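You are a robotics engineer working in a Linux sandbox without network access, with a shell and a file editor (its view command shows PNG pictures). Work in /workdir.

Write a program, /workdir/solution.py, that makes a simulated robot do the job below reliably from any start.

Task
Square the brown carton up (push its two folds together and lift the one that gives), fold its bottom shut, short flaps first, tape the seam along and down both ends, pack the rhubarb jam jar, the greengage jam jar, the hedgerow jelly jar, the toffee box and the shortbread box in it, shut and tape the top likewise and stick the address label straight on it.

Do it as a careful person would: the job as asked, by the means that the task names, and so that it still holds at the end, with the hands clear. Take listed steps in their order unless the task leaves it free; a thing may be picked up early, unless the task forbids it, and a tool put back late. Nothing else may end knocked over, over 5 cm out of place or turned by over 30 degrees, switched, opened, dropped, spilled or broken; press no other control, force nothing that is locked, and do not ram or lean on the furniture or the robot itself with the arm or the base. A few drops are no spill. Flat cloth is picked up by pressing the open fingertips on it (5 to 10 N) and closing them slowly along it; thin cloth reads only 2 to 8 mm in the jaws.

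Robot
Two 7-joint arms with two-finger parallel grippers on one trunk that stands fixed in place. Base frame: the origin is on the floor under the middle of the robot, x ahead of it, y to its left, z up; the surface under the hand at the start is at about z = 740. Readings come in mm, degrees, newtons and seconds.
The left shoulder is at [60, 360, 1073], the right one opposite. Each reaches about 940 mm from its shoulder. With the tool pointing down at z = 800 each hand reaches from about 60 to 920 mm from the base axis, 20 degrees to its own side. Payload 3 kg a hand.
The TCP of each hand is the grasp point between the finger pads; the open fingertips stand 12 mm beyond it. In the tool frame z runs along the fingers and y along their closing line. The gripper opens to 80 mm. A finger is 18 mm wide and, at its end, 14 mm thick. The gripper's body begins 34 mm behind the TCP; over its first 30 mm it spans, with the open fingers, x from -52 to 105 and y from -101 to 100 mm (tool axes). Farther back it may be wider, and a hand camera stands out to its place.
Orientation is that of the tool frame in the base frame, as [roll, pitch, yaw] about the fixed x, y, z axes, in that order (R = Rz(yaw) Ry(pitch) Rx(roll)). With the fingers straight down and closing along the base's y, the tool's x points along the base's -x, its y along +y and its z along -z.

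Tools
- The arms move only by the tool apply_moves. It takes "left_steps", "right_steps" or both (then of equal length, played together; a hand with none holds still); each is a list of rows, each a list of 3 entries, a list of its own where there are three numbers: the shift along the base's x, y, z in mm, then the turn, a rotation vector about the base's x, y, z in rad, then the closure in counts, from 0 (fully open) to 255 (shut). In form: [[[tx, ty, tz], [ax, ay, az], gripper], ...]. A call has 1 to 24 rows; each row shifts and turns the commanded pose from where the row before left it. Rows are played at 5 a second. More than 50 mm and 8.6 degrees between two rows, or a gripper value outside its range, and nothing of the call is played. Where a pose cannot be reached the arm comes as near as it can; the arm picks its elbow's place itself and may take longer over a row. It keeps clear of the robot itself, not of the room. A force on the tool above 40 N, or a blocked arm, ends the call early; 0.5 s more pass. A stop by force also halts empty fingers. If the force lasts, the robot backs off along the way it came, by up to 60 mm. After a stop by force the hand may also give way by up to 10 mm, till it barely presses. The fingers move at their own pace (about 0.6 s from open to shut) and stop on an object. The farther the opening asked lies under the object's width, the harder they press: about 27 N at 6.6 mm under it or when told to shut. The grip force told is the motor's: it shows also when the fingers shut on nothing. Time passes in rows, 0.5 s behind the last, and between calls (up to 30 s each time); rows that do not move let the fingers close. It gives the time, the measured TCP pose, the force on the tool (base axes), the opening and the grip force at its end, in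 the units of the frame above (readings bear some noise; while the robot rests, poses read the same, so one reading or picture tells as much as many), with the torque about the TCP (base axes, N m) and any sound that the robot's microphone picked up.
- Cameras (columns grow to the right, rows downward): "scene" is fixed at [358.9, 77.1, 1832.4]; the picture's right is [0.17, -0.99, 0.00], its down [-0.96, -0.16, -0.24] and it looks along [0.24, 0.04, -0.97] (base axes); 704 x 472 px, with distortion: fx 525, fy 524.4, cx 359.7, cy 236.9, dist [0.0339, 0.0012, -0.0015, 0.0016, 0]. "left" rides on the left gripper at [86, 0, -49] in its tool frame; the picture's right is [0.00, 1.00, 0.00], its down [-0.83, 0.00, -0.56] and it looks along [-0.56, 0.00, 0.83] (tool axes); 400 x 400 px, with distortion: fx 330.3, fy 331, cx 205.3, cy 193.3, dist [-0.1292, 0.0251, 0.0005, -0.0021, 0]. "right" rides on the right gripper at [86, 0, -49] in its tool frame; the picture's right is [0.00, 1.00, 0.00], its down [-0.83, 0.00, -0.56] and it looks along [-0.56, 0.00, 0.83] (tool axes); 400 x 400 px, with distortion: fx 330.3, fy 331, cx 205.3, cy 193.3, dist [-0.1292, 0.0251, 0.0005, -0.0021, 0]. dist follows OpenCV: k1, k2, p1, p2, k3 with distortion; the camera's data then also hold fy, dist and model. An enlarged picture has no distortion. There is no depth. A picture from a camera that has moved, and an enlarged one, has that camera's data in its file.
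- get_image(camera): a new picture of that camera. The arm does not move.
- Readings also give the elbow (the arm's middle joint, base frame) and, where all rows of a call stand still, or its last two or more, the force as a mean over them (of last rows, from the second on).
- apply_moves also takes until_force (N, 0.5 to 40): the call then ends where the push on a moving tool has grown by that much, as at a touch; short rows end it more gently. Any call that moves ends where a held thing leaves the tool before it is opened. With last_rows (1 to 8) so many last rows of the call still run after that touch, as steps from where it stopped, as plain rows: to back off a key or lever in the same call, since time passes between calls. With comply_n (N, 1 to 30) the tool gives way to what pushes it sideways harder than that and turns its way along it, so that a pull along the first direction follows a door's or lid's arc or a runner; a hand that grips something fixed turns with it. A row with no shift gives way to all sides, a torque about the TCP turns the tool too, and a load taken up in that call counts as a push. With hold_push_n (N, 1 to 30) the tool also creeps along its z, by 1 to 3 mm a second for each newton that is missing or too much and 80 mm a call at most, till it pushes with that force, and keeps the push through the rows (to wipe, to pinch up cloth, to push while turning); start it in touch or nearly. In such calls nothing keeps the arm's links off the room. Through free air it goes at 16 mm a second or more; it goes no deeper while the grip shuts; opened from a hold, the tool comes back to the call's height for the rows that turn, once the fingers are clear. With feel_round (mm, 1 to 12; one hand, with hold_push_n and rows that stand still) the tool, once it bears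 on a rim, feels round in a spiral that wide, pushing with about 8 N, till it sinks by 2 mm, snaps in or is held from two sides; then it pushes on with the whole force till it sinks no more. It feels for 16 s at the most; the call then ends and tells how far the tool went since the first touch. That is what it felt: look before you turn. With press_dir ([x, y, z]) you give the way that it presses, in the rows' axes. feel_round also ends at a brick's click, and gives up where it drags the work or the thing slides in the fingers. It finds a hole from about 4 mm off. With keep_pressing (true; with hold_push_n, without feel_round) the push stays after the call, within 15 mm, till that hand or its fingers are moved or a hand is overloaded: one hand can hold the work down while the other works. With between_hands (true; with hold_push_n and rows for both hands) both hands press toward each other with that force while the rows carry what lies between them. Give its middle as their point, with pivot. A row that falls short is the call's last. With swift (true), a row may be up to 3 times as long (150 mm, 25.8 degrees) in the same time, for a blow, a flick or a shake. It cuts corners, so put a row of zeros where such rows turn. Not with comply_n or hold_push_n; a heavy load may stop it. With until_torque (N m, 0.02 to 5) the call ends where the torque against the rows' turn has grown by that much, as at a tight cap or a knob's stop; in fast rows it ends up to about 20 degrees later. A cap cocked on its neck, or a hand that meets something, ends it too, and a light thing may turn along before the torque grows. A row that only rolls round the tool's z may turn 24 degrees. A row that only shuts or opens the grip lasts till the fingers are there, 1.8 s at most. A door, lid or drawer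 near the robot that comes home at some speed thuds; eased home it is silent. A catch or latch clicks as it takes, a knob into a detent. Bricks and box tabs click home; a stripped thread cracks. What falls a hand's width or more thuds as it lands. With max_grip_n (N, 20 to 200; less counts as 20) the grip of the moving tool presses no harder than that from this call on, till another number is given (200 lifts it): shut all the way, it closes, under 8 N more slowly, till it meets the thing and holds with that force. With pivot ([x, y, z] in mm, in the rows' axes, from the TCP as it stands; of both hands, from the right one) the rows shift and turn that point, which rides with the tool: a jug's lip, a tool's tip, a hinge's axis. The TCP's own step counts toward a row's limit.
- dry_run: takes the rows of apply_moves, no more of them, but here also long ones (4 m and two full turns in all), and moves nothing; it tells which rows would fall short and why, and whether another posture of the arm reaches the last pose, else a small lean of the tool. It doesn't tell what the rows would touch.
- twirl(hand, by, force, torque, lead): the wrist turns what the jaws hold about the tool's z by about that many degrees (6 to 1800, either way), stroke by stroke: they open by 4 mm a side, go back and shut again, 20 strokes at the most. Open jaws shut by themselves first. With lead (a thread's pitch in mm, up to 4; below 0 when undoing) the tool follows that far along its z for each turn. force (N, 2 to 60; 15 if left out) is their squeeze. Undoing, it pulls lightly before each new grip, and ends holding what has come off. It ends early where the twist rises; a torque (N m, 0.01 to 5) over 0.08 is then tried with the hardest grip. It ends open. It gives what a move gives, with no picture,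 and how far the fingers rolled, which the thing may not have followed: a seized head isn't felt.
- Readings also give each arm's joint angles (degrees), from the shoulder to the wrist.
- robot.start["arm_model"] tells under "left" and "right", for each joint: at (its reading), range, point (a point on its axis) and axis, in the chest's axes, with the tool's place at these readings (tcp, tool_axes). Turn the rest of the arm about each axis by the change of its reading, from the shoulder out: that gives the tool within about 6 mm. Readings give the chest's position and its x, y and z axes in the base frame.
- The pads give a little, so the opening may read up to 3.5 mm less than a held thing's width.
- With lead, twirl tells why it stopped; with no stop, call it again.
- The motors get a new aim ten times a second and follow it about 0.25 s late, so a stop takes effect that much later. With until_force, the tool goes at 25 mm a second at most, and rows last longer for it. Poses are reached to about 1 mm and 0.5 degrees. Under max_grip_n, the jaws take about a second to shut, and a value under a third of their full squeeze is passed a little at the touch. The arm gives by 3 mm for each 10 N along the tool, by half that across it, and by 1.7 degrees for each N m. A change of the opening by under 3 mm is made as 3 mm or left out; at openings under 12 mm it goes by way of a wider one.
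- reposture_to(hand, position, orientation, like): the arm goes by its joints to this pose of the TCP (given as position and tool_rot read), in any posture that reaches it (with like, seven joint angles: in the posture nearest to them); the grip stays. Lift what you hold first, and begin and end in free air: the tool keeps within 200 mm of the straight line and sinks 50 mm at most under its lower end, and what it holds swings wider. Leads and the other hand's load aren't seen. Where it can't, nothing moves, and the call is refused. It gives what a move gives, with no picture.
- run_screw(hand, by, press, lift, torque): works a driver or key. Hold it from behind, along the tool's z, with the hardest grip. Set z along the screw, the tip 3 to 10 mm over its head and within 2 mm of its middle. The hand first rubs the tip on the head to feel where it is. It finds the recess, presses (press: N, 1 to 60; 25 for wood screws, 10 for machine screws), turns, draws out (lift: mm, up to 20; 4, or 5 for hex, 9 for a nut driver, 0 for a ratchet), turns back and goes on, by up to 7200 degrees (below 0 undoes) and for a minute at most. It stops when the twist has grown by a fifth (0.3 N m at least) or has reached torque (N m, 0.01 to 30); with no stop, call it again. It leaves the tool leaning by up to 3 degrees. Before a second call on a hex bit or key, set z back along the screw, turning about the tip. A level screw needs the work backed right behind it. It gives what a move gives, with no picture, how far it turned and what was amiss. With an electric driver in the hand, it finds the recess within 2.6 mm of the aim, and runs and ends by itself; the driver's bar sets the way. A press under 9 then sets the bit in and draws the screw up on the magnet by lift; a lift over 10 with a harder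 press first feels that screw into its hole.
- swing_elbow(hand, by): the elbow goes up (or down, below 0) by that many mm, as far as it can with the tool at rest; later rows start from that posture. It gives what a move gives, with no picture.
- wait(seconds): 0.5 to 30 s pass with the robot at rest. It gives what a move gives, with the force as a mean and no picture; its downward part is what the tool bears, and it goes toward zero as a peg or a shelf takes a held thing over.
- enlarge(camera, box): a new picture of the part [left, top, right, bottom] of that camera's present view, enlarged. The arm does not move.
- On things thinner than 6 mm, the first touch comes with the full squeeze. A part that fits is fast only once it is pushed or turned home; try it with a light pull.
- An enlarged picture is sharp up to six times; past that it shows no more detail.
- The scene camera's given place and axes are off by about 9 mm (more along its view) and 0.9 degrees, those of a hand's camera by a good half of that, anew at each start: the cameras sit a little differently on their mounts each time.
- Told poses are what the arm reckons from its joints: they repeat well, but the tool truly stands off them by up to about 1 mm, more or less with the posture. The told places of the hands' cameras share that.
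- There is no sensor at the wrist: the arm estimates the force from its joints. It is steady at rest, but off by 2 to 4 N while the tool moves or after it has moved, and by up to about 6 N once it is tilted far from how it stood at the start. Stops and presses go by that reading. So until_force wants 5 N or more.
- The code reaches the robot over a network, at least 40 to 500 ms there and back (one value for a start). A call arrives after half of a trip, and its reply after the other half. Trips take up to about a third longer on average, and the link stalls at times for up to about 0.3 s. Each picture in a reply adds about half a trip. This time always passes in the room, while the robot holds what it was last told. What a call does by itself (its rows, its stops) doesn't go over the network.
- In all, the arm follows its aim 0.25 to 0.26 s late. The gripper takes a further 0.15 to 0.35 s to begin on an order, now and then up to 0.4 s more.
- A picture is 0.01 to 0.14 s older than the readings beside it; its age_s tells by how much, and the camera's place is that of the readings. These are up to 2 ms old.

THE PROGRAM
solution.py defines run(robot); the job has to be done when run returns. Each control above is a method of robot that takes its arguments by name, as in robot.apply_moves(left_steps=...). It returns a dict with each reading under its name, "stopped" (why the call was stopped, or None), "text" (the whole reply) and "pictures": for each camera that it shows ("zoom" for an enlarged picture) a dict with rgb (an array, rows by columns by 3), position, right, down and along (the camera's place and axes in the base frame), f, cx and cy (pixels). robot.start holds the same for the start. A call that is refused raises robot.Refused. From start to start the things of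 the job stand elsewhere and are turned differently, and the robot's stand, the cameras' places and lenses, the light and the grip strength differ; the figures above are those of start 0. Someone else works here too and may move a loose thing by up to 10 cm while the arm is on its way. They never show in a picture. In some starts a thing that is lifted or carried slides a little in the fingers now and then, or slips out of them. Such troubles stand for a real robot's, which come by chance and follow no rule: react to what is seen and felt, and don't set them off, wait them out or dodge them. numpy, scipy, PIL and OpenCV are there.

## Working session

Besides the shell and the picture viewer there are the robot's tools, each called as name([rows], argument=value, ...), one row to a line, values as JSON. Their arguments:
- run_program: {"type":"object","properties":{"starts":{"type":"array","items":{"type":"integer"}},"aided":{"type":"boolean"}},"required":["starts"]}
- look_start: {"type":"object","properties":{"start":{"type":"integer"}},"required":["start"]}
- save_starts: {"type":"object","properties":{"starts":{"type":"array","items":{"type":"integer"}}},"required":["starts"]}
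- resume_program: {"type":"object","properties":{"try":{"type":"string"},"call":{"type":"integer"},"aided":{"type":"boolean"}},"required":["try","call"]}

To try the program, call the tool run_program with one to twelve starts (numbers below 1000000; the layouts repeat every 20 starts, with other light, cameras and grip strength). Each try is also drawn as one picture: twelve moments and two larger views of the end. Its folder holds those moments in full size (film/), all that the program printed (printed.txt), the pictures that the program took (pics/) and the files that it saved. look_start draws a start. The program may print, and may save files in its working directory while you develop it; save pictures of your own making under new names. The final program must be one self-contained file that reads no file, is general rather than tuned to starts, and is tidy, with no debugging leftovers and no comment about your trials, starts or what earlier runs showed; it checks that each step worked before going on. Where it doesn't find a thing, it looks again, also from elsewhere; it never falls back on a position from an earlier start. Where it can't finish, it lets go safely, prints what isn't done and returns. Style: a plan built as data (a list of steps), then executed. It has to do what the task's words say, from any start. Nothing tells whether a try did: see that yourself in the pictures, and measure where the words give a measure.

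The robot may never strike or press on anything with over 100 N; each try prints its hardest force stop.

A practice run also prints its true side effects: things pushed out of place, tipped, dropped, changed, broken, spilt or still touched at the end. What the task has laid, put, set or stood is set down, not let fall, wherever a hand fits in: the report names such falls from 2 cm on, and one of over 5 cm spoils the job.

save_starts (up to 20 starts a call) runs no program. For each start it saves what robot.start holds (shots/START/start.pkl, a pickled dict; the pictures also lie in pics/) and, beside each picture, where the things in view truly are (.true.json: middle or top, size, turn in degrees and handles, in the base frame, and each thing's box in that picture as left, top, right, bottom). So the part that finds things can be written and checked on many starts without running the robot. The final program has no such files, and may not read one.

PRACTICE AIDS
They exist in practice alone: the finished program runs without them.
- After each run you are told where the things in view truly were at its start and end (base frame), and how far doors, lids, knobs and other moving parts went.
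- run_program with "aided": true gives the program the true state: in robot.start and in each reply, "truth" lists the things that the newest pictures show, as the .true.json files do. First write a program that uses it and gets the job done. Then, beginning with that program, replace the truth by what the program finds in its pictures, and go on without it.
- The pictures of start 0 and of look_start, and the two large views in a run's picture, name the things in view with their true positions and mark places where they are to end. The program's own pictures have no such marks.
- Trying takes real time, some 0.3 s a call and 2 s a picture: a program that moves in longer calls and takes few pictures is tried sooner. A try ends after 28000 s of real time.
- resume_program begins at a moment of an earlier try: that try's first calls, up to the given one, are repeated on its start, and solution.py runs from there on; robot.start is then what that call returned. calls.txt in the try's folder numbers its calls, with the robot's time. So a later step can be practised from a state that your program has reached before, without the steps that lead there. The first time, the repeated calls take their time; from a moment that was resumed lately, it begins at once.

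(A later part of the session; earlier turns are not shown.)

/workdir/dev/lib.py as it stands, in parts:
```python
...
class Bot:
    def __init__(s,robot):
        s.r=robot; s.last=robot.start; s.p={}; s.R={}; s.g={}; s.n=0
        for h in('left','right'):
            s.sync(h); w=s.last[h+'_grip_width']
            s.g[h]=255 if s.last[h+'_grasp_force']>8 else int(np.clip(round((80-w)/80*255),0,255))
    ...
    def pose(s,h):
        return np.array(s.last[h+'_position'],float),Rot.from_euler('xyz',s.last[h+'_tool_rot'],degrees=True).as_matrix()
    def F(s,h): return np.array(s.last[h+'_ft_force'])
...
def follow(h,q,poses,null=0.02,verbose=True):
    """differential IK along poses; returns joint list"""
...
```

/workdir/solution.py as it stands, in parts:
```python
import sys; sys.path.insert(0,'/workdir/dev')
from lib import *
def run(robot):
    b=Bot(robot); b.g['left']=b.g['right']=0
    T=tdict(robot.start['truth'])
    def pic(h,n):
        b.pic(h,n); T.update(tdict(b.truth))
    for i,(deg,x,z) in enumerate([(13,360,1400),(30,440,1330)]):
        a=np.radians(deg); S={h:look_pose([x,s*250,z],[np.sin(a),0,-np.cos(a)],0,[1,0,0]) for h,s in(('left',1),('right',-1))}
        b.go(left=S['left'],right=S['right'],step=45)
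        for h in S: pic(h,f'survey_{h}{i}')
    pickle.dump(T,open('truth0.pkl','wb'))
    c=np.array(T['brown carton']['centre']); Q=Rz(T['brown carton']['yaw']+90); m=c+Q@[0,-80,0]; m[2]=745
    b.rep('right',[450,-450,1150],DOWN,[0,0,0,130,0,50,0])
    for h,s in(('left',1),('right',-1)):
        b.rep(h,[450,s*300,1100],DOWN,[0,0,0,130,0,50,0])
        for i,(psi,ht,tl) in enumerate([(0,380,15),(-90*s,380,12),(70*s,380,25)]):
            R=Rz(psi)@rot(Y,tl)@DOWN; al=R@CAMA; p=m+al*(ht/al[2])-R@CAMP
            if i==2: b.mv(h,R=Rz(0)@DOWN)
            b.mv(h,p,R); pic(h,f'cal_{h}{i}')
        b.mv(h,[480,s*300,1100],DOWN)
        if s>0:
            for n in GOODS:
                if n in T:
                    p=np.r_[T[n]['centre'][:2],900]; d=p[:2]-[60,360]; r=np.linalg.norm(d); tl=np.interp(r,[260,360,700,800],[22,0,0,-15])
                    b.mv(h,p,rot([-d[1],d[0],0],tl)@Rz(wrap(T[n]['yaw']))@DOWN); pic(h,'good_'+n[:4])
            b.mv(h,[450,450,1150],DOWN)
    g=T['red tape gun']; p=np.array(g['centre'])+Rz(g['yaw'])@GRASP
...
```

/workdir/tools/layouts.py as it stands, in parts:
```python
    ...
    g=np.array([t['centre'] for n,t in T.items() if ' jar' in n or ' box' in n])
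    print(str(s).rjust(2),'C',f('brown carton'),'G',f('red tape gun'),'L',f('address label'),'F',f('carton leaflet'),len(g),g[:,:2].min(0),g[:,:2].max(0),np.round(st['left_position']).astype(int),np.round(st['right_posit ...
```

View /workdir/view/b.png

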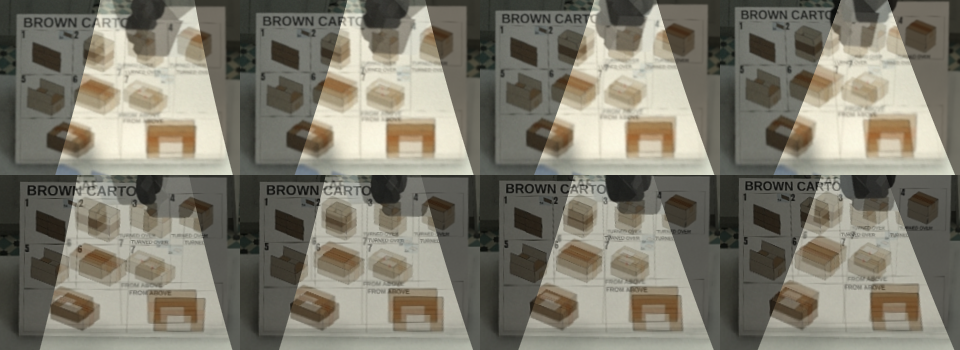

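```bash
mkdir -p /workdir/src; cd /workdir/src; cat > 10_head.py <<'EOF'
"""Make up a flat carton, pack five goods in it, tape it shut and label it.

All things are found with the two hand cameras, which are first calibrated on the
outline of the flat carton. Lengths are in mm, angles in degrees, forces in N.
A *place* is (x, y, yaw) on the table; heights that go with it count from the table top.
"""
import itertools
from collections import namedtuple

import cv2
import numpy as np
from scipy.optimize import least_squares
from scipy.spatial.transform import Rotation

# ------------------------------------------------------------------ geometry

X, Y, Z = np.eye(3)
TABLE = 740.0
HANDS = ("left", "right")
SIDE = {"left": 1, "right": -1}


class Trouble(Exception):
    """A step did not work."""


def unit(v):
    return np.asarray(v, float) / np.linalg.norm(v)


def turn(axis, degrees):
    return Rotation.from_rotvec(unit(axis) * np.radians(degrees)).as_matrix()


def sin(degrees):
    return np.sin(np.radians(degrees))


def cos(degrees):
    return np.cos(np.radians(degrees))


def wrap(angle, period=360):
    return (angle + period / 2) % period - period / 2


def frame(z, x=None, y=None):
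    """Tool axes from the fingers' direction and a hint for one other axis."""
    z = unit(z)
    y = unit(np.cross(z, x)) if y is None else unit(y - z * np.dot(y, z))
    return np.column_stack([np.cross(y, z), y, z])


def down(yaw=0.0):
    """Fingers straight down; at yaw 0 they close along y and the camera faces outward."""
    return turn(Z, yaw) @ frame(-Z, x=-X)


def world(place, points):
    """Points given in the frame of a place, in the base frame."""
    return np.asarray(points, float) @ turn(Z, place[2]).T + [place[0], place[1], TABLE]


def local(place, points):
    return (np.asarray(points, float) - [place[0], place[1], TABLE]) @ turn(Z, place[2])


def lattice(*axes):
    """All combinations of the given coordinates, one per row."""
    grids = np.meshgrid(*axes, indexing="ij")
    return np.column_stack([g.ravel() for g in grids]).astype(float)


def span(low, high, step):
    return np.linspace(low, high, int(round(abs(high - low) / step)) + 1)


def ring(radius, heights, centre=(0, 0), count=24):
    angles, z = lattice(np.arange(count) * 360 / count, heights).T
    return np.column_stack([centre[0] + radius * cos(angles), centre[1] + radius * sin(angles), z])


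def border(half_x, half_y, height, step=15):
    """Points round a level rectangle."""
    return np.vstack([lattice(span(-half_x, half_x, step), [-half_y, half_y], [height]),
                      lattice([-half_x, half_x], span(-half_y, half_y, step), [height])])


EOF
cat > 20_things.py <<'EOF'
# ------------------------------------------------------------------ the things

# The carton: half sizes to the middle of the walls and to their outsides.
CARD, FLAP, WALL = 3.5, 80.0, 101.0
HALF_L, HALF_W = 117.0, 81.7
OUTER_L, OUTER_W = 118.5, 83.5
TUBE = 131.0                                # half length of the open tube
BOTTOM_UP, UPRIGHT = 182.0, 103.0           # height of the long flaps' hinges in either stance
SHORT_DROP = 4.0                            # the short flaps' hinges lie this much lower

# colour: what it looks like; solids: convex parts as corner lists, for any extra parameters;
# rim: outline edges count from this height up; on, off: points that show the colour or not.
Shape = namedtuple("Shape", "colour solids rim on off yaws")


def flat_carton():
    """The flat carton round its middle; the long wall of the lower layer is on the left."""
    solids = [lattice([-TUBE, TUBE], [-32.5, 192.5], [0, 3.5]),
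              lattice([-TUBE, TUBE], [-192.5, 32.5], [9, 12.5]),
              lattice([-127, 127], [37.5, 192.5], [6.5, 10]),
              lattice([-127, 127], [-192.5, -37.5], [2.5, 6]),
              lattice([-50, 50], [-195, 195], [3, 10])]
    on = np.vstack([border(120, 185, 10, 30), border(60, 100, 10, 60)])
    return Shape("card", lambda: solids, 0, on, border(142, 206, 10, 30), span(-90, 85, 5))


def lying_tube():
    """The opened carton on its long wall; the parameter is the angle of the short walls."""
    def solids(angle=87.0):
        y, z = -2 * HALF_W * cos(angle), 2 * HALF_W * sin(angle) + CARD / 2
        sides = [np.vstack([lattice([-127, 127], [s * 115.5, s * OUTER_L], [6]),
                            lattice([-127, 127], [y + s * 115.5, y + s * OUTER_L], [z - 4])]) for s in (1, -1)]
        return [lattice([-TUBE, TUBE], [-112.5, 112.5], [0, CARD]),
                lattice([-TUBE, TUBE], [y - 112.5, y + 112.5], [z - CARD / 2, z + CARD / 2])] + sides
    on = np.vstack([border(120, 104, 165, 30) - 8 * Y, border(120, 104, 3, 30)])
    return Shape("card", solids, 0, on, border(160, 145, 165, 30), span(-30, 30, 5))


def standing_carton(hinge, angles):
    """The carton with its upper flaps (far, near, left, right) folded inward by these angles."""
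    def solids(*flaps):
        parts = [lattice([-OUTER_L, OUTER_L], [-OUTER_W, OUTER_W], [3, hinge - 2])]
        hinges = [(X, HALF_L, 77.5, hinge - SHORT_DROP), (-X, HALF_L, 77.5, hinge - SHORT_DROP),
                  (Y, HALF_W, 112.5, hinge), (-Y, HALF_W, 112.5, hinge)]
        for (out, half, width, height), angle in zip(hinges, flaps or angles):
            axes = np.array([Z * cos(angle) - out * sin(angle), np.cross(Z, out), out * cos(angle) + Z * sin(angle)])
            parts.append(lattice([0, FLAP], [-width, width], [-CARD / 2, CARD / 2]) @ axes + out * half + Z * height)
        return parts
    on = np.vstack([border(110, 75, 8, 30), border(110, 75, hinge - 5, 30)]
                   + [0.85 * part + 0.15 * part.mean(0) for part in solids()[1:]])
    return Shape("card", solids, 0, on, border(220, 190, hinge, 40), span(-30, 30, 5))


def jar():
    on = np.vstack([ring(19, [62], count=12), ring(9, [62], count=4)])
    return Shape("gold", lambda: [ring(25, [52, 62])], 61, on, ring(32, [62], count=16), [0])


def packet(colour, half, height):
    solid = lattice([-half, half], [-20, 20], [0, height])
    on = lattice(span(5 - half, half - 5, 10), [-14, -6, 6, 14], [height])
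    return Shape(colour, lambda: [solid], height - 1, on, border(half + 7, 27, height), span(-90, 80, 10))


def tape_gun():
    """The gun on its side: x runs along the handle to the nose, the roll lies toward +y."""
    solids = [lattice([-152, -21], [-26.5, -5.5], [12, 46]), ring(38, [54, 55], (38.5, 11))]
    on = np.vstack([lattice(span(-145, -30, 8), [-16], [46]), ring(28, [55], (38.5, 11), 16)])
    off = np.vstack([lattice(span(-145, -30, 16), [-40, 8], [46]), ring(47, [55], (38.5, 11), 16)])
    return Shape("red", lambda: solids, 0, on, off, span(-180, 174, 6))


def address_label(height):
    solid = lattice([-57, 57], [-38, 38], [height])
    return Shape("white", lambda: [solid], 0, border(53, 34, height, 8), border(62, 43, height, 8), span(-24, 24, 3))


def label_feeder():
    """The feeder, known by the dark top that shows round the label; the origin is the label's middle."""
    on = np.vstack([lattice(span(-20, 75, 12), [-50, 50], [75]), lattice([66, 78], span(-48, 48, 12), [75])])
    off = np.vstack([lattice(span(-50, 50, 12), [-33, 0, 33], [75]), lattice([98], span(-60, 60, 15), [75])])
    return Shape("dark", None, 0, on, off, span(-180, 174, 6))


def leaflet():
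    """The leaning leaflet, known by its drawings; the origin is the middle of its front edge."""
    def sheet(points):
        return np.array([[up * cos(63), across, up * sin(63)] for across, up in points])
    drawings = [(y + dy, 48 + up) for y in (102, -103) for dy, up in ((-28, 0), (28, 0), (0, 24))]
    drawings += [(y + dy, 140) for y in (150, 50, -50) for dy in (-18, 18)]
    drawings += [(y, 228) for y in (150, 50, -50, -150)]
    paper = [(y, 45) for y in (-190, -170, -35, 0, 35, 170, 190)] + [(y, 140) for y in (-180, -150, -120)]
    paper += [(y, up) for y in (-100, 0, 100) for up in (0, 98, 185)]
    return Shape("ink", None, 0, sheet(drawings), sheet(paper), span(-24, 24, 3))


# half: half length; width: what the fingers span; slot: its place in the carton (along, across);
# offset: how far from its middle it is taken, toward the carton's centre line.
Good = namedtuple("Good", "name shape filling height half width slot offset")
GOODS = [Good("rhubarb jam jar", jar(), "pink", 62, 25, 50, (-66, 24), 0),
         Good("greengage jam jar", jar(), "green", 62, 25, 50, (66, 24), 0),
         Good("hedgerow jelly jar", jar(), "purple", 62, 25, 50, (0, 24), 0),
         Good("toffee box", packet("blue", 30, 60), None, 60, 30, 40, (-38, -28), 5),
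         Good("shortbread box", packet("yellow", 40, 55), None, 55, 40, 40, (40, -28), 7)]


EOF
cat > 30_vision.py <<'EOF'
# ------------------------------------------------------------------ vision

# Ranges of log(red / green) and log(green / blue) after white balance, and the mix of the
# channels that drops at the thing's outline.
COLOURS = {"card": ((0.11, 0.29), (0.16, 0.42), (1, 0, -1)),
           "ink": ((0.07, 0.80), (0.07, 1.00), (1, 0, -1)),
           "gold": ((0.00, 0.19), (0.30, 0.72), (0.4, 0.6, -1)),
           "yellow": ((0.08, 0.30), (0.66, 1.60), (0.4, 0.6, -1)),
           "blue": ((-0.70, -0.14), (-0.80, -0.26), (-1, 0, 1)),
           "red": ((0.33, 1.60), (-0.20, 0.20), (1, -1.8, 0.8)),
           "pink": ((0.25, 1.60), (-0.40, 0.10), None),
           "green": ((-0.50, -0.06), (0.20, 1.20), None),
           "purple": ((0.04, 0.70), (-0.70, -0.10), None),
           "dark": ((-0.18, 0.01), (-0.22, -0.04), None),
           "white": ((-0.07, 0.07), (-0.09, 0.10), (0.3, 0.4, 0.3))}
CANVAS, MIDDLE = 440, 220.0


def white_balance(rgb):
    """Channel gains that make the table top, the largest bright and even patch, grey."""
    image = cv2.GaussianBlur(rgb.astype(np.float32), (0, 0), 1.5)
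    level, kernel = image.min(2), np.ones((9, 9))
    even = cv2.morphologyEx(level, cv2.MORPH_GRADIENT, kernel) < 0.1 * level
    bright = even & (level > np.percentile(level, 70))
    unclipped = bright & (image.max(2) < 245)
    grey = np.median(image[unclipped if unclipped.sum() > 2000 else bright], axis=0)
    return grey.mean() / grey


class View:
    """A hand camera's picture, freed of distortion, and where it was taken from."""

    def __init__(self, hand, picture, tool, opening, gains, mount_error):
        self.hand, self.focal, self.mount_error = hand, picture["f"], mount_error
        self.origin = np.array(picture["position"], float)
        self.axes = np.column_stack([picture["right"], picture["down"], picture["along"]])
        lens = np.array([[picture["f"], 0, picture["cx"]], [0, picture["fy"], picture["cy"]], [0, 0, 1]])
        ideal = np.array([[self.focal, 0, MIDDLE], [0, self.focal, MIDDLE], [0, 0, 1]])
        u, v = cv2.initUndistortRectifyMap(lens, np.array(picture["dist"], float), None, ideal,
                                           (CANVAS, CANVAS), cv2.CV_32FC1)
        raw = cv2.remap(picture["rgb"].astype(np.float32), u, v, cv2.INTER_LINEAR, borderMode=cv2.BORDER_REPLICATE)
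        self.glare = raw.max(2) > 247
        self.image = cv2.GaussianBlur(raw * np.float32(gains), (0, 0), 0.6)
        rows, columns = picture["rgb"].shape[:2]
        self.clear = np.float32((u > 1) & (v > 1) & (u < columns - 2) & (v < rows - 2))
        self.clear[[0, -1]] = self.clear[:, [0, -1]] = 0
        for side in (1, -1):
            finger = np.vstack([lattice([-13, 13], [opening / 2 - 3, opening / 2 + 19], [15]),
                                lattice([-15, 15], [opening / 2 - 3, opening / 2 + 31], [-22, -34])])
            corners = self.project(finger * [1, side, 1] @ tool[1].T + tool[0])
            cv2.fillConvexPoly(self.clear, cv2.convexHull(np.int32(corners)), 0)
        self.masks = {}

    def project(self, points, error=None):
        error = self.mount_error[self.hand] if error is None else error
        seen = ((points - self.origin) @ self.axes - error[:3]) @ Rotation.from_rotvec(error[3:], True).as_matrix()
        return MIDDLE + self.focal * seen[..., :2] / np.maximum(seen[..., 2:], 1)

    def mask(self, colour):
        if colour not in self.masks:
            logs = np.log(cv2.GaussianBlur(self.image, (0, 0), 0.6) + 4)
            (a0, a1), (b0, b1), _ = COLOURS[colour]
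            a, b = logs[..., 0] - logs[..., 1], logs[..., 1] - logs[..., 2]
            mask = (a > a0) & (a < a1) & (b > b0) & (b < b1)
            if colour == "gold":
                mask |= self.gleam(mask | (self.glare & (b > 0.1)))
            if colour == "white":
                mask |= self.glare
            self.masks[colour] = np.float32(mask)
        return self.masks[colour]

    def gleam(self, gold):
        """Glare on the lids: small overexposed patches that are mostly ringed with gold."""
        count, labels = cv2.connectedComponents(np.uint8(self.glare))
        rims = cv2.dilate(np.float32(labels), np.ones((5, 5))).astype(int) * ~self.glare
        ringed = np.bincount(rims[gold], minlength=count) > 0.4 * np.bincount(rims.ravel(), minlength=count)
        ringed[0] = False
        return cv2.morphologyEx(np.uint8(ringed[labels] | gold), cv2.MORPH_CLOSE, np.ones((3, 3))) > 0


def pick(image, pixels):
    """Values of an image at the nearest pixels; those outside read as its edge."""
    index = np.clip(np.rint(pixels).astype(int), 0, CANVAS - 1)
    return image[index[..., 1], index[..., 0]]


def share(views, colour, points):
    """The part of the points (last axis but one) that shows the colour, and the part in sight."""
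    hits = seen = 0
    for view in views:
        pixels = view.project(points)
        clear = pick(view.clear, pixels)
        hits, seen = hits + clear * pick(view.mask(colour), pixels), seen + clear
    in_sight = (seen > 0).sum(-1)
    return (hits / np.maximum(seen, 1)).sum(-1) / np.maximum(in_sight, 0.7 * points.shape[-2]), in_sight / points.shape[-2]


def search(views, shape, spots, yaws=None):
    """The place, out of these spots and yaws, where the shape matches best, and its score."""
    best = (-np.inf, None)
    shifts = np.column_stack([spots, np.zeros(len(spots))])[:, None]
    for yaw in shape.yaws if yaws is None else yaws:
        on = share(views, shape.colour, world((0, 0, yaw), shape.on) + shifts)[0]
        likely = np.argsort(-on)[:200]
        score = on[likely] - 0.6 * share(views, shape.colour, world((0, 0, yaw), shape.off) + shifts[likely])[0]
        if score.max() > best[0]:
            best = (score.max(), np.append(spots[likely[score.argmax()]], yaw))
    return best[1], best[0]


def around(centre, reach, step):
    return lattice(span(-reach, reach, step), span(-reach, reach, step)) + np.asarray(centre)[:2]


def outline(view, solids, lowest, error):
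    """Points on the outline of the solids, as mixes of two corners, with outward image normals."""
    cover = np.zeros((CANVAS, CANVAS), np.uint8)
    corners, first, found = np.vstack(solids), 0, []
    pixels = view.project(corners, error)
    for solid in solids:
        own = np.clip(pixels[first:first + len(solid)], -3000, 3000)
        hull = cv2.convexHull(np.float32(own), returnPoints=False).ravel()
        cv2.fillConvexPoly(cover, np.int32(np.rint(own[hull] * 16)), 1, shift=4)
        for i, j in zip(hull, np.roll(hull, 1)):
            edge = own[j] - own[i]
            length = np.linalg.norm(edge)
            if min(solid[i, 2], solid[j, 2]) >= lowest and length > 1:
                normal = np.array([edge[1], -edge[0]]) / length
                normal *= np.sign(normal @ (own[i] - own.mean(0)))
                count = max(1, int(length / 5))
                found += [(first + i, first + j, (k + 0.5) / count, *normal) for k in range(count)]
        first += len(solid)
    found = np.array(found).reshape(-1, 5)
    mix = np.zeros((len(found), len(corners)))
    for column, weight in ((0, 1 - found[:, 2]), (1, found[:, 2])):
        mix[np.arange(len(found)), found[:, column].astype(int)] = weight
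    normals, spots = found[:, 3:], view.project(mix @ corners, error)
    keep = (pick(cover, spots + 2.5 * normals) == 0) & (pick(view.clear, spots) > 0)
    return mix[keep], spots[keep], normals[keep]


def edge_offsets(view, colour, spots, normals, reach):
    """How far along each normal the colour ends (NaN where it does not), in pixels."""
    steps = np.arange(-reach - 3, reach + 3.25, 0.5)
    probes = np.float32(spots[:, None] + steps[:, None] * normals[:, None])

    def profile(image):
        return cv2.remap(image, probes[..., 0], probes[..., 1], cv2.INTER_LINEAR)

    signal = profile(view.image @ np.float32(COLOURS[colour][2]))
    mask, clear = profile(view.mask(colour)), profile(view.clear)
    drop = signal[:, 4:-8] - signal[:, 8:-4]
    valid = (mask[:, :-12] > 0.5) & (clear[:, :-12] * clear[:, 12:] > 0.99) & (drop > 5)
    if colour != "white":
        valid &= mask[:, 12:] < 0.5
    offsets = steps[6:-6]
    peak = (drop * valid * (1 - 0.5 * (offsets / reach) ** 2)).argmax(1)
    near = np.abs(offsets - offsets[peak][:, None]) <= 1.5
    weight = near * np.maximum(drop - 0.5 * drop[np.arange(len(peak)), peak][:, None], 0)
    return np.where(valid.any(1), (weight * offsets).sum(1) / (weight.sum(1) + 1e-9), np.nan)


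def fit(views, shape, guess, spread, reaches=(10, 5, 2.5), calibrate=False):
    """Lay the shape's outline on the edges in the pictures.

    The parameters are a place and what else the shape takes; with calibrate, the cameras'
    mounting errors follow. Returns them and, for each view, the matched part of the outline.
    """
    size = len(guess)
    prior, spread = np.array(guess, float), np.array(spread, float)
    if calibrate:
        prior, spread = np.r_[prior, np.zeros(12)], np.r_[spread, np.tile([4, 4, 4, 0.5, 0.5, 0.5], 2)]

    def solids(values):
        return [world(values, solid) for solid in shape.solids(*values[3:size])]

    def error(view, values):
        return values[size:].reshape(2, 6)[HANDS.index(view.hand)] if calibrate else None

    def misses(values, matches):
        corners = np.vstack(solids(values))
        return [((view.project(mix @ corners, error(view, values)) - edges) * normals).sum(1)
                for view, mix, edges, normals, _ in matches]

    values = prior.copy()
    for reach in reaches:
        matches = []
        for view in views:
            mix, spots, normals = outline(view, solids(values), TABLE + shape.rim, error(view, values))
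            offsets = edge_offsets(view, shape.colour, spots, normals, reach) if len(spots) else np.zeros(0)
            hit = ~np.isnan(offsets)
            matches.append((view, mix[hit], (spots + offsets[:, None] * normals)[hit], normals[hit], len(spots)))
        scale = reach / 5
        values = least_squares(lambda v: np.concatenate(misses(v, matches) + [0.3 * (v - prior) / spread]),
                               values, loss="cauchy", f_scale=scale, x_scale=spread, max_nfev=25).x
    return values, np.array([(np.abs(miss) < 1.5).sum() / max(match[4], 8)
                             for miss, match in zip(misses(values, matches), matches)])


def table_edges(views):
    """The x of the table's front edge and the y of its left edge: where even grey meets the floor."""
    xs, ys = span(180, 760, 4), span(-320, 700, 4)
    grey = 0
    for view in views:
        level = view.image.min(2)
        even = cv2.morphologyEx(level, cv2.MORPH_GRADIENT, np.ones((5, 5))) < 0.12 * level
        pixels = view.project(lattice(xs, ys, [TABLE]))
        grey = np.maximum(grey, pick(view.mask("white") * even * view.clear, pixels))
    grey = grey.reshape(len(xs), len(ys))

    def rise(profile):
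        gain = np.convolve(profile, np.r_[np.ones(8), -np.ones(8)], "valid")
        return gain.argmax() + 7, gain.max() / 8

    front, front_step = rise(grey.mean(1))
    left, left_step = rise(grey[front:].mean(0)[::-1])
    return (xs[front], ys[::-1][left]) if min(front_step, left_step) > 0.15 else None


EOF
cat > /workdir/tools/build.py <<'EOF'
import sys,glob
parts=sorted(glob.glob('/workdir/src/[1-8]*.py'))
s=''.join(open(p).read() for p in parts)
open('/workdir/dev/sol.py','w').write(s)
if len(sys.argv)>1:
    if sys.argv[1]=='final': open('/workdir/solution.py','w').write(s)
    else: open('/workdir/solution.py','w').write(s+'\n\nDEV_ARGS='+repr(sys.argv[1:])+'\n'+open('/workdir/src/9_dev.py').read())
EOF
cat > /workdir/tools/vt.py <<'EOF'
import sys,pickle,time; sys.path.insert(0,'/workdir/dev')
from sol import *
np.set_printoptions(precision=1,suppress=True,linewidth=200)
def load(s):
    D=lambda n:pickle.load(open(f'/workdir/data/{s}/{n}.pkl','rb'))
    err={h:np.zeros(6) for h in HANDS}; W={h:white_balance(D(f'survey_{h}0')[0]['rgb']) for h in HANDS}
    T=D('truth0')
    def V(n):
        p,tt,r=D(n); h='right' if 'right' in n or n in('gun1','label0') else 'left'
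        for t in tt: T[t['name'].replace('brown carton ','')]=t
        return View(h,p,(np.array(r[h+'_position']),Rotation.from_euler('xyz',r[h+'_tool_rot'],True).as_matrix()),r[h+'_grip_width'],W[h],err)
    return V,T,err
def draw(v,shape,vals,k=1):
    im=np.ascontiguousarray(np.clip(v.image*(.6+.4*v.clear[...,None]),0,255).astype(np.uint8))
    mix,sp,nr=outline(v,[world(vals,s) for s in shape.solids(*vals[3:])],TABLE+shape.rim,None)
    of=edge_offsets(v,shape.colour,sp,nr,2.5); im=cv2.resize(im,None,fx=k,fy=k,interpolation=cv2.INTER_CUBIC)
    for p,o in zip(sp,of): cv2.circle(im,tuple(np.int32((p+.5)*k)),1,(0,255,0) if abs(o)<1 else (255,0,0) if np.isnan(o) else (0,0,255),-1)
    return im[:,:,::-1]
EOF
cd /workdir; python3 tools/build.py; cat > /tmp/t1.py <<'EOF'
import sys; sys.path.insert(0,'/workdir/tools')
from vt import *
E={}
for s in range(20):
    t0=time.time(); V,T,err=load(s); S=[V(f'survey_{h}{i}') for i in(0,1) for h in HANDS]; C=[V(f'cal_{h}{i}') for h in HANDS for i in range(3)]
    tb=table_edges(S); sh=flat_carton()
    pl,sc=search(S,sh,lattice(span(300,800,12),span(-300,400,12)))
    v,q=fit(C+S,sh,pl,[30,30,10],reaches=(16,10,5,2.5,2.5),calibrate=True)
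    t=T['brown carton']; tp=world([*t['centre'][:2],t['yaw']+90],[0,-80,0])
    E[s]=v[3:]
    print(s,np.array(tb),'sc%.2f'%sc,'coarse',pl-[*tp[:2],t['yaw']+90],'fit',v[:3]-[*tp[:2],t['yaw']+90],v[3:],(q*10).round().astype(int),'%.1fs'%(time.time()-t0))
pickle.dump(E,open('/workdir/data/err.pkl','wb'))
EOF
python3 /tmp/t1.py
```

```text
0 [464. 532.] sc0.91 coarse [0.9 0.2 0. ] fit [-0.5  0.3 -0.1] [  5.6  -3.6  -4.7   0.2   0.    0.3   0.9   1.3 -10.1   0.1  -0.1  -0. ] [ 9  9  9  9  8  9  9 10  9 10] 2.0s
1 [312. 532.] sc0.81 coarse [5.2 4.2 0. ] fit [ 2.  -0.9  0.3] [ 0.5 -1.6 -5.1  0.1  0.1  0.6 -4.8  8.8  1.7  0.4 -0.1  0.8] [9 9 9 9 8 9 9 8 8 8] 1.8s
2 [412. 392.] sc0.99 coarse [2.6 2.2 0. ] fit [ 1.2 -1.1 -0.3] [ 5.2 -1.  14.3 -0.3 -0.5  0.1 -4.1 -0.5  1.4  0.3  0.3  0.1] [ 9 10  9 10  9  9 10 10  9 10] 2.2s
3 [412. 440.] sc0.99 coarse [-1.9 -1.8  1. ] fit [ 0.2 -1.2 -0.2] [ 0.6 -3.2  4.7 -0.  -0.2  0.9  1.9 -2.3  6.1 -0.2 -0.3 -0. ] [ 9  9  8  9  8  9  9 10 10 10] 2.1s
4 [360. 484.] sc0.87 coarse [-5.3  2.4  1. ] fit [-0.1 -1.7 -0.3] [ 8.4 -4.   1.9 -0.4 -0.4 -0.5 -1.3 -4.9  1.2 -0.  -0.1  0.2] [ 9 10  8  8  9  9  9 10  8  9] 2.3s
5 [308. 440.] sc0.94 coarse [-2.8 -2.3  2. ] fit [ 0.1 -2.2  0.2] [-2.4 -0.3  0.9 -0.4  0.1 -0.   0.  -3.2 11.2 -0.2 -0.  -0.3] [ 9 10  9  9  8  9  9 10  8  9] 1.7s
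6 [360. 492.] sc0.97 coarse [ 5.  -1.2  0. ] fit [ 1.  -0.9 -0.1] [ 3.   1.3  5.7  0.6 -0.4  0.6  3.6 -3.7 15.8 -0.4 -0.5  0.1] [ 8  9  8 10  9  9  9 10  8 10] 2.0s
7 [308. 496.] sc0.95 coarse [3.9 1.  2. ] fit [-0.1  1.   0.2] [-0.9 -6.5 11.1 -0.2  0.1 -0.6  2.4  0.8 12.2 -0.1  0.1 -0. ] [10 10  9  9  9  9  9  9  9 10] 1.8s
8 [360. 436.] sc0.99 coarse [-4.7 -3.6  1. ] fit [-0.2 -1.1  0.4] [-0.5  6.9 -1.4  0.4  0.3  0.1  1.4  0.2  1.5 -0.1  0.1 -0.5] [10  9  9 10  8  9  9  9  9  9] 1.8s
9 [548. 440.] sc0.89 coarse [ 4.3 -4.4  3. ] fit [-1.8 -0.4  0.1] [ 2.4 -0.2 11.6  0.   0.2 -0.8  8.7 -7.7  4.9  0.3 -0.4 -0.2] [ 9  9  9  9  9  9  9 10  8  8] 1.8s
10 [416. 388.] sc0.88 coarse [ 7.   1.2 -1. ] fit [ 0.1 -0.2 -0.3] [ 4.8 -3.3 -6.1 -0.3 -0.2  0.5 -1.5 -3.9 -3.6  0.1  0.3  0.2] [ 9 10  8  9  9  9 10 10  9 10] 1.8s
11 [ 404. -260.] sc0.82 coarse [-9.3 -2.9  0. ] fit [-1.3 -1.7 -0.2] [ 6.1 -0.3  8.9 -0.3 -0.1 -0.3 -4.  -4.6 15.5  0.1 -0.   0.2] [ 9 10  8  9  8  9  9  8  9  9] 2.0s
12 [320. 436.] sc1.00 coarse [ 1.9 -6.3  1. ] fit [ 1.  -0.2 -0.1] [-1.1 -1.7 -7.   0.1  0.3 -0.6  3.  -5.3 -9.1 -0.2  0.1  0.3] [9 9 8 9 8 9 9 9 9 8] 1.7s
13 [528. 388.] sc1.00 coarse [-7.7  3.4  0. ] fit [-0.7 -1.4  0.7] [ 2.8  6.  -6.2 -0.1 -0.3 -0.3  1.5 -6.4  6.  -0.5  0.1 -0.4] [ 9 10  8  9 10  9 10 10  9 10] 1.7s
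14 [308. 436.] sc0.83 coarse [-4.7 -0.5 -2. ] fit [-0.5  0.3 -0.5] [ 3.3  1.3  0.9  0.4  0.   0.  -5.2  2.1  5.7 -0.3  0.1  0.4] [ 9 10  8  9  8  9  9  9  9  9] 1.7s
15 [360. 544.] sc0.99 coarse [2.2 3.6 2. ] fit [ 1.2 -1.2  0.2] [-1.7 -2.5 -0.2 -0.4 -0.4  0.3  2.8 -5.2 -2.2 -0.4 -0.3 -0.3] [ 9 10  8 10  9 10  9  9  8  9] 1.6s
16 [ 412. -236.] sc0.93 coarse [-2.7 -0.6  2. ] fit [1.9 0.9 0.5] [ 3.3 -1.7  8.3 -0.1 -0.6 -0.3 -2.3 -5.3 -4.1 -0.  -0.4  0.1] [10  9  9 10  9  9  9 10  8  9] 1.7s
17 [312. 576.] sc0.92 coarse [-7.  -1.7 -1. ] fit [ 0.5  0.3 -0.3] [-1.8  4.3 -6.1  0.1  0.8  0.3  1.3  2.9  3.  -0.3 -0.7  0. ] [ 9 10  8 10  9  9  9 10  9 10] 1.5s
18 [352. 488.] sc0.83 coarse [-0.8  3.8 -1. ] fit [ 0.8  0.6 -0. ] [ 0.2  5.8 -2.9 -0.7 -0.2  0.9  1.3  0.5  2.8 -0.2 -0.2 -0.8] [ 9 10  9 10  9  9  9 10  9 10] 1.7s
19 [260. 544.] sc0.99 coarse [-9.   1.7 -1. ] fit [-0.2 -0.5 -0.1] [-2.   5.4 10.3  0.4  0.2 -0.1  7.4  2.5 -3.5 -0.4 -0.5 -0.2] [ 9  9  9 10  9 10  9 10 10 10] 1.7s
```

```bash
cd /workdir; python3 - <<'EOF'
s=open('src/30_vision.py').read()
i=s.index('def table_edges')
s=s[:i]+'''def table_edges(views):
    """The x of the table's front edge and the y of its left edge: where the pale top meets the floor."""
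    xs, ys = span(160, 760, 4), span(-320, 720, 4)
    pale = 0
    for view in views:
        level = view.image.mean(2)
        top = view.mask("white") * (level > 0.5 * np.percentile(level, 85))
        top = cv2.morphologyEx(top, cv2.MORPH_OPEN, np.ones((7, 7)))
        pale = np.maximum(pale, pick(top * view.clear, view.project(lattice(xs, ys, [TABLE]))))
    pale = pale.reshape(len(xs), len(ys))
    rows = np.flatnonzero(np.convolve(pale.mean(1) > 0.15, np.ones(8), "valid") == 8)
    if not len(rows):
        return None
    columns = np.flatnonzero(np.convolve(pale[rows[0]:].mean(0) > 0.3, np.ones(4), "valid") == 4)
    return (xs[rows[0]], ys[columns[-1] + 3]) if len(columns) else None


'''
open('src/30_vision.py','w').write(s)
EOF
python3 tools/build.py; cat > /tmp/t2.py <<'EOF'
import sys; sys.path.insert(0,'/workdir/tools')
from vt import *
import collections
E=pickle.load(open('/workdir/data/err.pkl','rb')); R=collections.defaultdict(list)
for s in range(20):
    t0=time.time(); V,T,err=load(s); err['left'][:],err['right'][:]=E[s][:6],E[s][6:]
    S=[V(f'survey_{h}{i}') for i in(0,1) for h in HANDS]; tb=table_edges(S); out=f'{s} {tb[0]:.0f},{tb[1]:.0f}'
    spots=lattice(span(tb[0]+10,tb[0]+560,7),span(tb[1]-980,tb[1]-10,7)); left=spots[spots[:,1]>tb[1]-700]
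    found=[]
    for g in GOODS[::-1]:
        pl,sc=search(S,g.shape,left); left=left[np.linalg.norm(left-pl[:2],axis=1)>48]
        n=g.name if 'box' in g.name else min((x.name for x in GOODS[:3]),key=lambda n:np.linalg.norm(T[n]['centre'][:2]-pl[:2]))
        t=T[n]; e=np.linalg.norm(t['centre'][:2]-pl[:2]); v=V('good_'+n[:4])
        p2,sc2=search([v],g.shape,around(pl,120,4)) ; 
        p2,sc2=search([v],g.shape,around(pl,24,3)) ; 
        f,q=fit([v],g.shape,p2,[10,10,10 if 'box' in n else .01]); d=f-[*t['centre'][:2],t['yaw']]; d[2]=wrap(d[2],180) if 'box' in n else 0
        d[:2]=(np.r_[d[:2],0]@turn(Z,wrap(t['yaw'],180)))[:2]
        R[n[:4] if 'box' in n else 'jar'].append([*d,q[0],sc,sc2,e])
        if 'jar' in n:
            body=world(pl,ring(25,[15,25,35,45],count=12)); fr=[share(S,c,body)[0] for c in('pink','green','purple')]
            if GOODS[int(np.argmax(fr))].name!=n or max(fr)<.05: out+=f' {n[:4]}?{np.round(fr,2).tolist()}'
        if e>12 or np.abs(d[:2]).max()>2.6 or q[0]<.5: out+=f' {n[:4]} e{e:.0f} {d} q{q[0]:.2f}'
    pl,sc=search(S,tape_gun(),spots[spots[:,1]<tb[1]-500][::3])
    if s!=15:
        v=V('gun1'); t=T['red tape gun']; f,q=fit([v],tape_gun(),pl,[15,15,6],reaches=(16,10,5,2.5)); R['gun'].append([*(f-[*t['centre'][:2],t['yaw']]),q[0],sc,0,np.linalg.norm(t['centre'][:2]-pl[:2])])
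        pl,sc=search(S,label_feeder(),spots[spots[:,1]<tb[1]-700][::2])
        v=V('label0'); t=T['address label']; p2,sc2=search([v],label_feeder(),around(pl,20,2),pl[2]+span(-8,8,2)); f,q=fit([v],address_label(75),p2,[15,15,6],reaches=(5,2.5)); R['label'].append([*(f-[*t['centre'][:2],t['yaw']+90]),q[0],sc,sc2,np.linalg.norm(t['centre'][:2]-pl[:2])])
    pl,sc=search(S,leaflet(),lattice(span(tb[0]+330,tb[0]+620,8),span(tb[1]-750,tb[1]-200,8))); t=T.get('carton leaflet')
    out+=f' leaf {pl} {sc:.2f} '+(str(pl-[*world([*t['centre'][:2],t['yaw']+90],[-96,0,0])[:2],t['yaw']+90]) if t else '')
    print(out,'%.1fs'%(time.time()-t0))
np.set_printoptions(precision=2)
for k,v in R.items():
    v=np.array(v); print(k,'mean',v.mean(0),'\n   sd',v.std(0)[:3],'min',v.min(0),'max',v.max(0))
EOF
python3 /tmp/t2.py
```

```text
0 456,544 gree e10 [-2.7  0.8  0. ] q0.60 hedg?[0.0, 0.0, 0.0] hedg e5 [-3.   5.3  0. ] q0.57 leaf [914.9  57.   -3. ] 0.95 [-9.1 -3.6 -2. ] 3.8s
1 312,544 rhub?[0.02, 0.0, 0.0] gree e7 [-2.8  0.4  0. ] q0.64 hedg?[0.0, 0.0, 0.0] hedg e2 [-3.3 -0.3  0. ] q0.68 leaf [795.1  73.   -3. ] 1.00 [8.9 5.  0. ] 3.9s
2 408,392 shor e4 [-2.   2.8 -0.4] q0.70 hedg?[0.0, 0.0, 0.0] hedg e4 [-1.7  3.7  0. ] q0.57 rhub?[0.0, 0.0, 0.0] rhub e3 [-1.5  6.1  0. ] q0.33 leaf [891.1 -95.   -3. ] 0.94 [ -6.9 -10.   -3. ] 4.0s
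3 408,444 gree?[0.0, 0.03, 0.0] gree e7 [-3.3 -0.9  0. ] q0.61 hedg?[0.0, 0.0, 0.0] hedg e1 [-2.7 -0.8  0. ] q0.61 rhub?[0.0, 0.0, 0.0] leaf [842.7  76.6   0. ] 0.86 [ 7.6 -3.4 -3. ] 4.2s
4 360,492 hedg?[0.0, 0.0, 0.0] hedg e10 [-3.9 -0.6  0. ] q0.57 rhub?[0.0, 0.0, 0.0] rhub e5 [-4.4 -0.1  0. ] q0.57 gree?[0.0, 0.0, 0.0] gree e7 [-4.  -0.4  0. ] q0.61 leaf [ 778.6 -122.5    6. ] 1.00 [-7.6 -4.5 -3. ] 4.3s
5 308,444 gree?[0.0, 0.0, 0.0] gree e3 [-3.4  1.3  0. ] q0.57 hedg e1 [-3.9  3.1  0. ] q0.61 rhub e5 [-4.   0.3  0. ] q0.46 leaf [774.9 -19.   -3. ] 1.00 [-5.1  5.6 -4. ] 4.1s
6 360,492 toff e4 [-1.5  3.7 -0. ] q0.62 hedg?[0.0, 0.0, 0.0] gree?[0.0, 0.0, 0.0] gree e1 [-2.8 -0.3  0. ] q0.50 rhub?[0.0, 0.0, 0.0] leaf [851.1  21.    0. ] 1.00 [3.1 6.  0. ] 3.9s
7 308,496 gree?[0.0, 0.0, 0.0] gree e5 [-1.8  3.1  0. ] q0.57 hedg?[0.0, 0.0, 0.0] hedg e6 [-2.6  3.4  0. ] q0.57 rhub?[0.0, 0.0, 0.0] rhub e3 [-4.4  2.7  0. ] q0.54 leaf [774.9  17.    3. ] 1.00 [ 0.2  3.7 -4. ] 3.7s
8 360,444 gree?[0.0, 0.0, 0.0] hedg?[0.03, 0.0, 0.01] hedg e3 [-3.7 -0.1  0. ] q0.64 rhub e2 [-3.1  3.3  0. ] q0.64 leaf [786.7  52.7  -9. ] 1.00 [ 3.1 -0.3 -3. ] 4.1s
9 308,444 shor e5 [-3.4  1.4 -0.4] q0.82 rhub e4 [-4.5  4.5  0. ] q0.53 gree?[0.0, 0.0, 0.0] gree e2 [-2.7  0.3  0. ] q0.53 hedg?[0.0, 0.0, 0.0] hedg e8 [-5.1 -2.5  0. ] q0.53 leaf [783.   28.8  -6. ] 1.00 [-4.   6.1 -5. ] 4.0s
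10 408,392 rhub e2 [-2.6  0.5  0. ] q0.61 gree?[0.0, 0.0, 0.0] gree e2 [-2.9  1.7  0. ] q0.54 hedg?[0.0, 0.0, 0.0] hedg e2 [-6.9  3.   0. ] q0.18 leaf [ 858.8 -118.9  -12. ] 0.90 [ 5.4 -8.5 -2. ] 4.2s
11 404,544 shor e6 [-3.3  1.6 -0.2] q0.99 hedg?[0.0, 0.0, 0.0] hedg e7 [-3.7 -1.9  0. ] q0.53 gree?[0.0, 0.0, 0.0] gree e3 [-0.4 -1.3  0. ] q0.40 rhub?[0.01, 0.0, 0.0] rhub e1 [-3.8 -2.2  0. ] q0.53 leaf [903.2  49.1   3. ] 0.73 [  5.2 -15.9   3. ] 4.2s
12 312,444 hedg?[0.0, 0.0, 0.0] gree?[0.0, 0.0, 0.0] leaf [762.8 -11.1  -3. ] 0.93 [ 2.8  6.3 -2. ] 3.7s
13 260,392 gree?[0.0, 0.0, 0.0] hedg?[0.0, 0.0, 0.0] rhub?[0.0, 0.0, 0.0] leaf [735.   32.6   0. ] 1.00 [-4.1  0.6 -3. ] 4.0s
14 312,444 rhub?[0.04, 0.0, 0.0] rhub e3 [-3.6  2.3  0. ] q0.57 gree?[0.0, 0.01, 0.0] gree e1 [-3. -0.  0.] q0.64 hedg?[0.0, 0.0, 0.0] hedg e3 [-2.6  1.8  0. ] q0.54 leaf [770.9 -98.8  -9. ] 1.00  4.5s
15 360,540 shor e1 [-1.9  2.9 -0.1] q0.90 gree?[0.0, 0.0, 0.0] gree e2 [-2.8  1.3  0. ] q0.61 hedg?[0.0, 0.0, 0.0] hedg e4 [-3.5  4.1  0. ] q0.57 rhub e2 [-4.7  0.9  0. ] q0.61 leaf [818.9  53.   -3. ] 1.00 [ 1.9  3.  -3. ] 3.9s
16 408,544 shor e3 [-1.1  2.6  0.2] q0.87 toff e1 [-0.7  3.1 -0.5] q0.62 gree e3 [-4.1  4.   0. ] q0.54 rhub e1 [-3.7  1.1  0. ] q0.53 hedg?[0.0, 0.0, 0.0] hedg e4 [-1.1  5.4  0. ] q0.53 leaf [866.9 120.8  -9. ] 1.00 [-0.3  2.8  0. ] 4.5s
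17 312,596 hedg?[0.0, 0.0, 0.0] gree?[0.0, 0.0, 0.0] leaf [770.9  21.4  -3. ] 1.00 [-0.2  8.  -1. ] 4.0s
18 360,492 gree?[0.0, 0.0, 0.0] gree e3 [-3.3  1.   0. ] q0.57 hedg?[0.0, 0.0, 0.0] hedg e1 [-2.9  2.   0. ] q0.57 rhub e1 [-4.  -0.5  0. ] q0.64 leaf [802.8  52.9  -6. ] 1.00 [ 2.5  3.2 -2. ] 4.3s
19 260,544 rhub e1 [-3.1  3.3  0. ] q0.67 gree?[0.0, 0.01, 0.0] gree e2 [-3.5  3.1  0. ] q0.60 hedg?[0.0, 0.0, 0.0] hedg e4 [-2.3  2.6  0. ] q0.57 leaf [743.1 200.5  -3. ] 1.00 [12.  10.2 -1. ] 4.2s
shor mean [-1.21  1.28 -0.11  0.93  0.95  1.    3.8 ] 
   sd [1.32 1.12 0.34] min [-3.45 -1.59 -0.58  0.7   0.88  1.    1.11] max [1.8  2.91 0.76 1.   1.   1.   9.35]
toff mean [-1.02  1.4  -0.09  0.82  0.98  1.    3.95] 
   sd [0.69 1.36 0.41] min [-2.18 -2.55 -0.78  0.62  0.9   1.    1.39] max [0.5  3.7  0.81 1.   1.   1.   6.94]
jar mean [-2.9   0.93  0.    0.57  0.93  0.96  3.62] 
   sd [1.16 2.1  0.  ] min [-6.91 -2.48  0.    0.18  0.75  0.44  0.28] max [ 0.07  6.07  0.    0.71  1.    1.   10.38]
gun mean [-1.46 -0.82 -0.01  0.71  0.97  0.    6.51] 
   sd [1.73 1.2  0.38] min [-5.13 -2.42 -0.62  0.67  0.81  0.    2.36] max [ 1.77  1.29  0.78  0.76  1.    0.   10.76]
label mean [ 7.83 -6.71 27.61  0.79  0.88  0.9  10.35] 
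   sd [11.79 10.13 40.79] min [ -1.1  -24.64  -0.57   0.17   0.71   0.67   1.34] max [27.81  1.75 90.36  1.    0.99  1.   29.4 ]
```

```bash
cd /workdir; cat > /tmp/t3.py <<'EOF'
import sys; sys.path.insert(0,'/workdir/tools')
from vt import *
import collections
# residual of each model edge of the flat carton, in mm, over all layouts
E=pickle.load(open('/workdir/data/err.pkl','rb')); R=collections.defaultdict(list)
for s in range(20):
    V,T,err=load(s); err['left'][:],err['right'][:]=E[s][:6],E[s][6:]; sh=flat_carton()
    t=T['brown carton']; tp=np.r_[world([*t['centre'][:2],t['yaw']+90],[0,-80,0])[:2],t['yaw']+90]
    C=[V(f'cal_{h}{i}') for h in HANDS for i in range(3)]; S=[V(f'survey_{h}{i}') for i in(0,1) for h in HANDS]
    f,q=fit(C,sh,tp,[10,10,3])
    for k,vs in(('c',C),('s',S)):
      for v in vs:
        so=[world(f,x) for x in sh.solids()]; mix,sp,nr=outline(v,so,0,None); of=edge_offsets(v,'card',sp,nr,3); P=mix@np.vstack(sh.solids())
        for p,o in zip(P,of):
            if not np.isnan(o): R[(('x%d'%p[0],'y+' if p[1]>35 else 'y-' if p[1]<-35 else 'y0') if abs(p[0])>126.9 else ('y%.0f'%p[1],'x+' if p[0]>51 else 'x-' if p[0]<-51 else 'x0'))+(round(p[2]),k)].append(o)
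for k,v in sorted(R.items()):
    if len(v)>150: print(k,len(v),'%.2f %.2f'%(np.median(v),np.std(v)),end=' | ')
ims=[]
for s,n in((2,'good_rhub'),(10,'good_hedg'),(7,'good_rhub')):
    V,T,err=load(s); err['left'][:],err['right'][:]=E[s][:6],E[s][6:]; v=V(n); t=[t for k,t in T.items() if k.startswith(n[5:])][0]
    p=[*t['centre'][:2],0]; c=np.int32(v.project(world(p,[0,0,50]))*3); ims.append(draw(v,jar(),p,3)[c[1]-220:c[1]+200,c[0]-200:c[0]+200])
cv2.imwrite('/workdir/view/b.png',np.hstack(ims))
EOF
python3 /tmp/t3.py
```

```text
('x-127', 'y+', 10, 'c') 1341 1.14 0.54 | ('x-127', 'y-', 2, 's') 378 1.70 0.32 | ('x-131', 'y+', 0, 'c') 483 -0.49 0.51 | ('x-131', 'y+', 0, 's') 558 -0.56 0.47 | ('x-131', 'y+', 4, 'c') 2482 -0.22 0.50 | ('x-131', 'y+', 4, 's') 158 -0.14 0.41 | ('x-131', 'y-', 9, 'c') 484 0.25 0.40 | ('x-131', 'y-', 9, 's') 649 0.14 0.30 | ('x-131', 'y-', 12, 'c') 2567 0.08 0.40 | ('x-131', 'y-', 12, 's') 166 0.27 0.42 | ('x-131', 'y0', 0, 'c') 206 0.52 0.44 | ('x-131', 'y0', 0, 's') 307 -0.03 0.35 | ('x-131', 'y0', 4, 'c') 462 0.59 0.84 | ('x-131', 'y0', 9, 'c') 212 0.57 0.42 | ('x-131', 'y0', 9, 's') 308 0.48 0.30 | ('x-131', 'y0', 12, 'c') 1102 0.15 0.40 | ('x127', 'y+', 10, 'c') 2525 0.55 0.65 | ('x127', 'y+', 10, 's') 811 0.39 0.57 | ('x131', 'y+', 4, 'c') 2876 -0.21 0.56 | ('x131', 'y+', 4, 's') 897 -0.15 0.36 | ('x131', 'y-', 12, 'c') 2799 0.13 0.27 | ('x131', 'y-', 12, 's') 1044 0.12 0.33 | ('x131', 'y0', 4, 's') 294 1.48 0.43 | ('x131', 'y0', 12, 'c') 1278 0.06 0.26 | ('x131', 'y0', 12, 's') 481 0.06 0.35 | ('y-192', 'x+', 2, 's') 260 -0.98 0.44 | ('y-192', 'x+', 6, 'c') 321 -1.11 0.70 | ('y-192', 'x+', 9, 's') 268 -0.57 0.35 | ('y-192', 'x+', 12, 'c') 1405 -1.78 0.46 | ('y-192', 'x+', 12, 's') 204 -0.86 0.48 | ('y-192', 'x-', 2, 's') 176 -0.97 0.37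 | ('y-192', 'x-', 6, 'c') 272 -0.88 0.67 | ('y-192', 'x-', 9, 's') 194 -0.52 0.33 | ('y-192', 'x-', 12, 'c') 1112 -1.73 0.54 | ('y-192', 'x0', 2, 's') 325 0.98 0.39 | ('y-192', 'x0', 9, 's') 231 1.30 0.37 | ('y-192', 'x0', 12, 'c') 1605 0.78 0.53 | ('y-192', 'x0', 12, 's') 224 0.63 0.45 | ('y-195', 'x0', 3, 's') 305 -0.14 0.30 | ('y-195', 'x0', 10, 'c') 1944 0.03 0.45 | ('y-195', 'x0', 10, 's') 218 -0.03 0.40 | ('y192', 'x+', 0, 's') 228 -0.36 0.36 | ('y192', 'x+', 4, 'c') 319 0.65 0.52 | ('y192', 'x+', 6, 's') 215 0.03 0.28 | ('y192', 'x+', 10, 'c') 1341 -0.81 0.63 | ('y192', 'x-', 0, 's') 188 -0.31 0.38 | ('y192', 'x-', 4, 'c') 328 0.57 0.47 | ('y192', 'x-', 6, 's') 184 0.07 0.35 | ('y192', 'x-', 10, 'c') 1283 -1.03 0.65 | ('y192', 'x0', 0, 's') 299 1.43 0.47 | ('y192', 'x0', 6, 's') 252 1.79 0.37 | ('y192', 'x0', 10, 'c') 746 0.46 0.88 | ('y195', 'x0', 3, 's') 282 0.52 0.30 | ('y195', 'x0', 10, 'c') 1948 -0.51 0.96 | 
```

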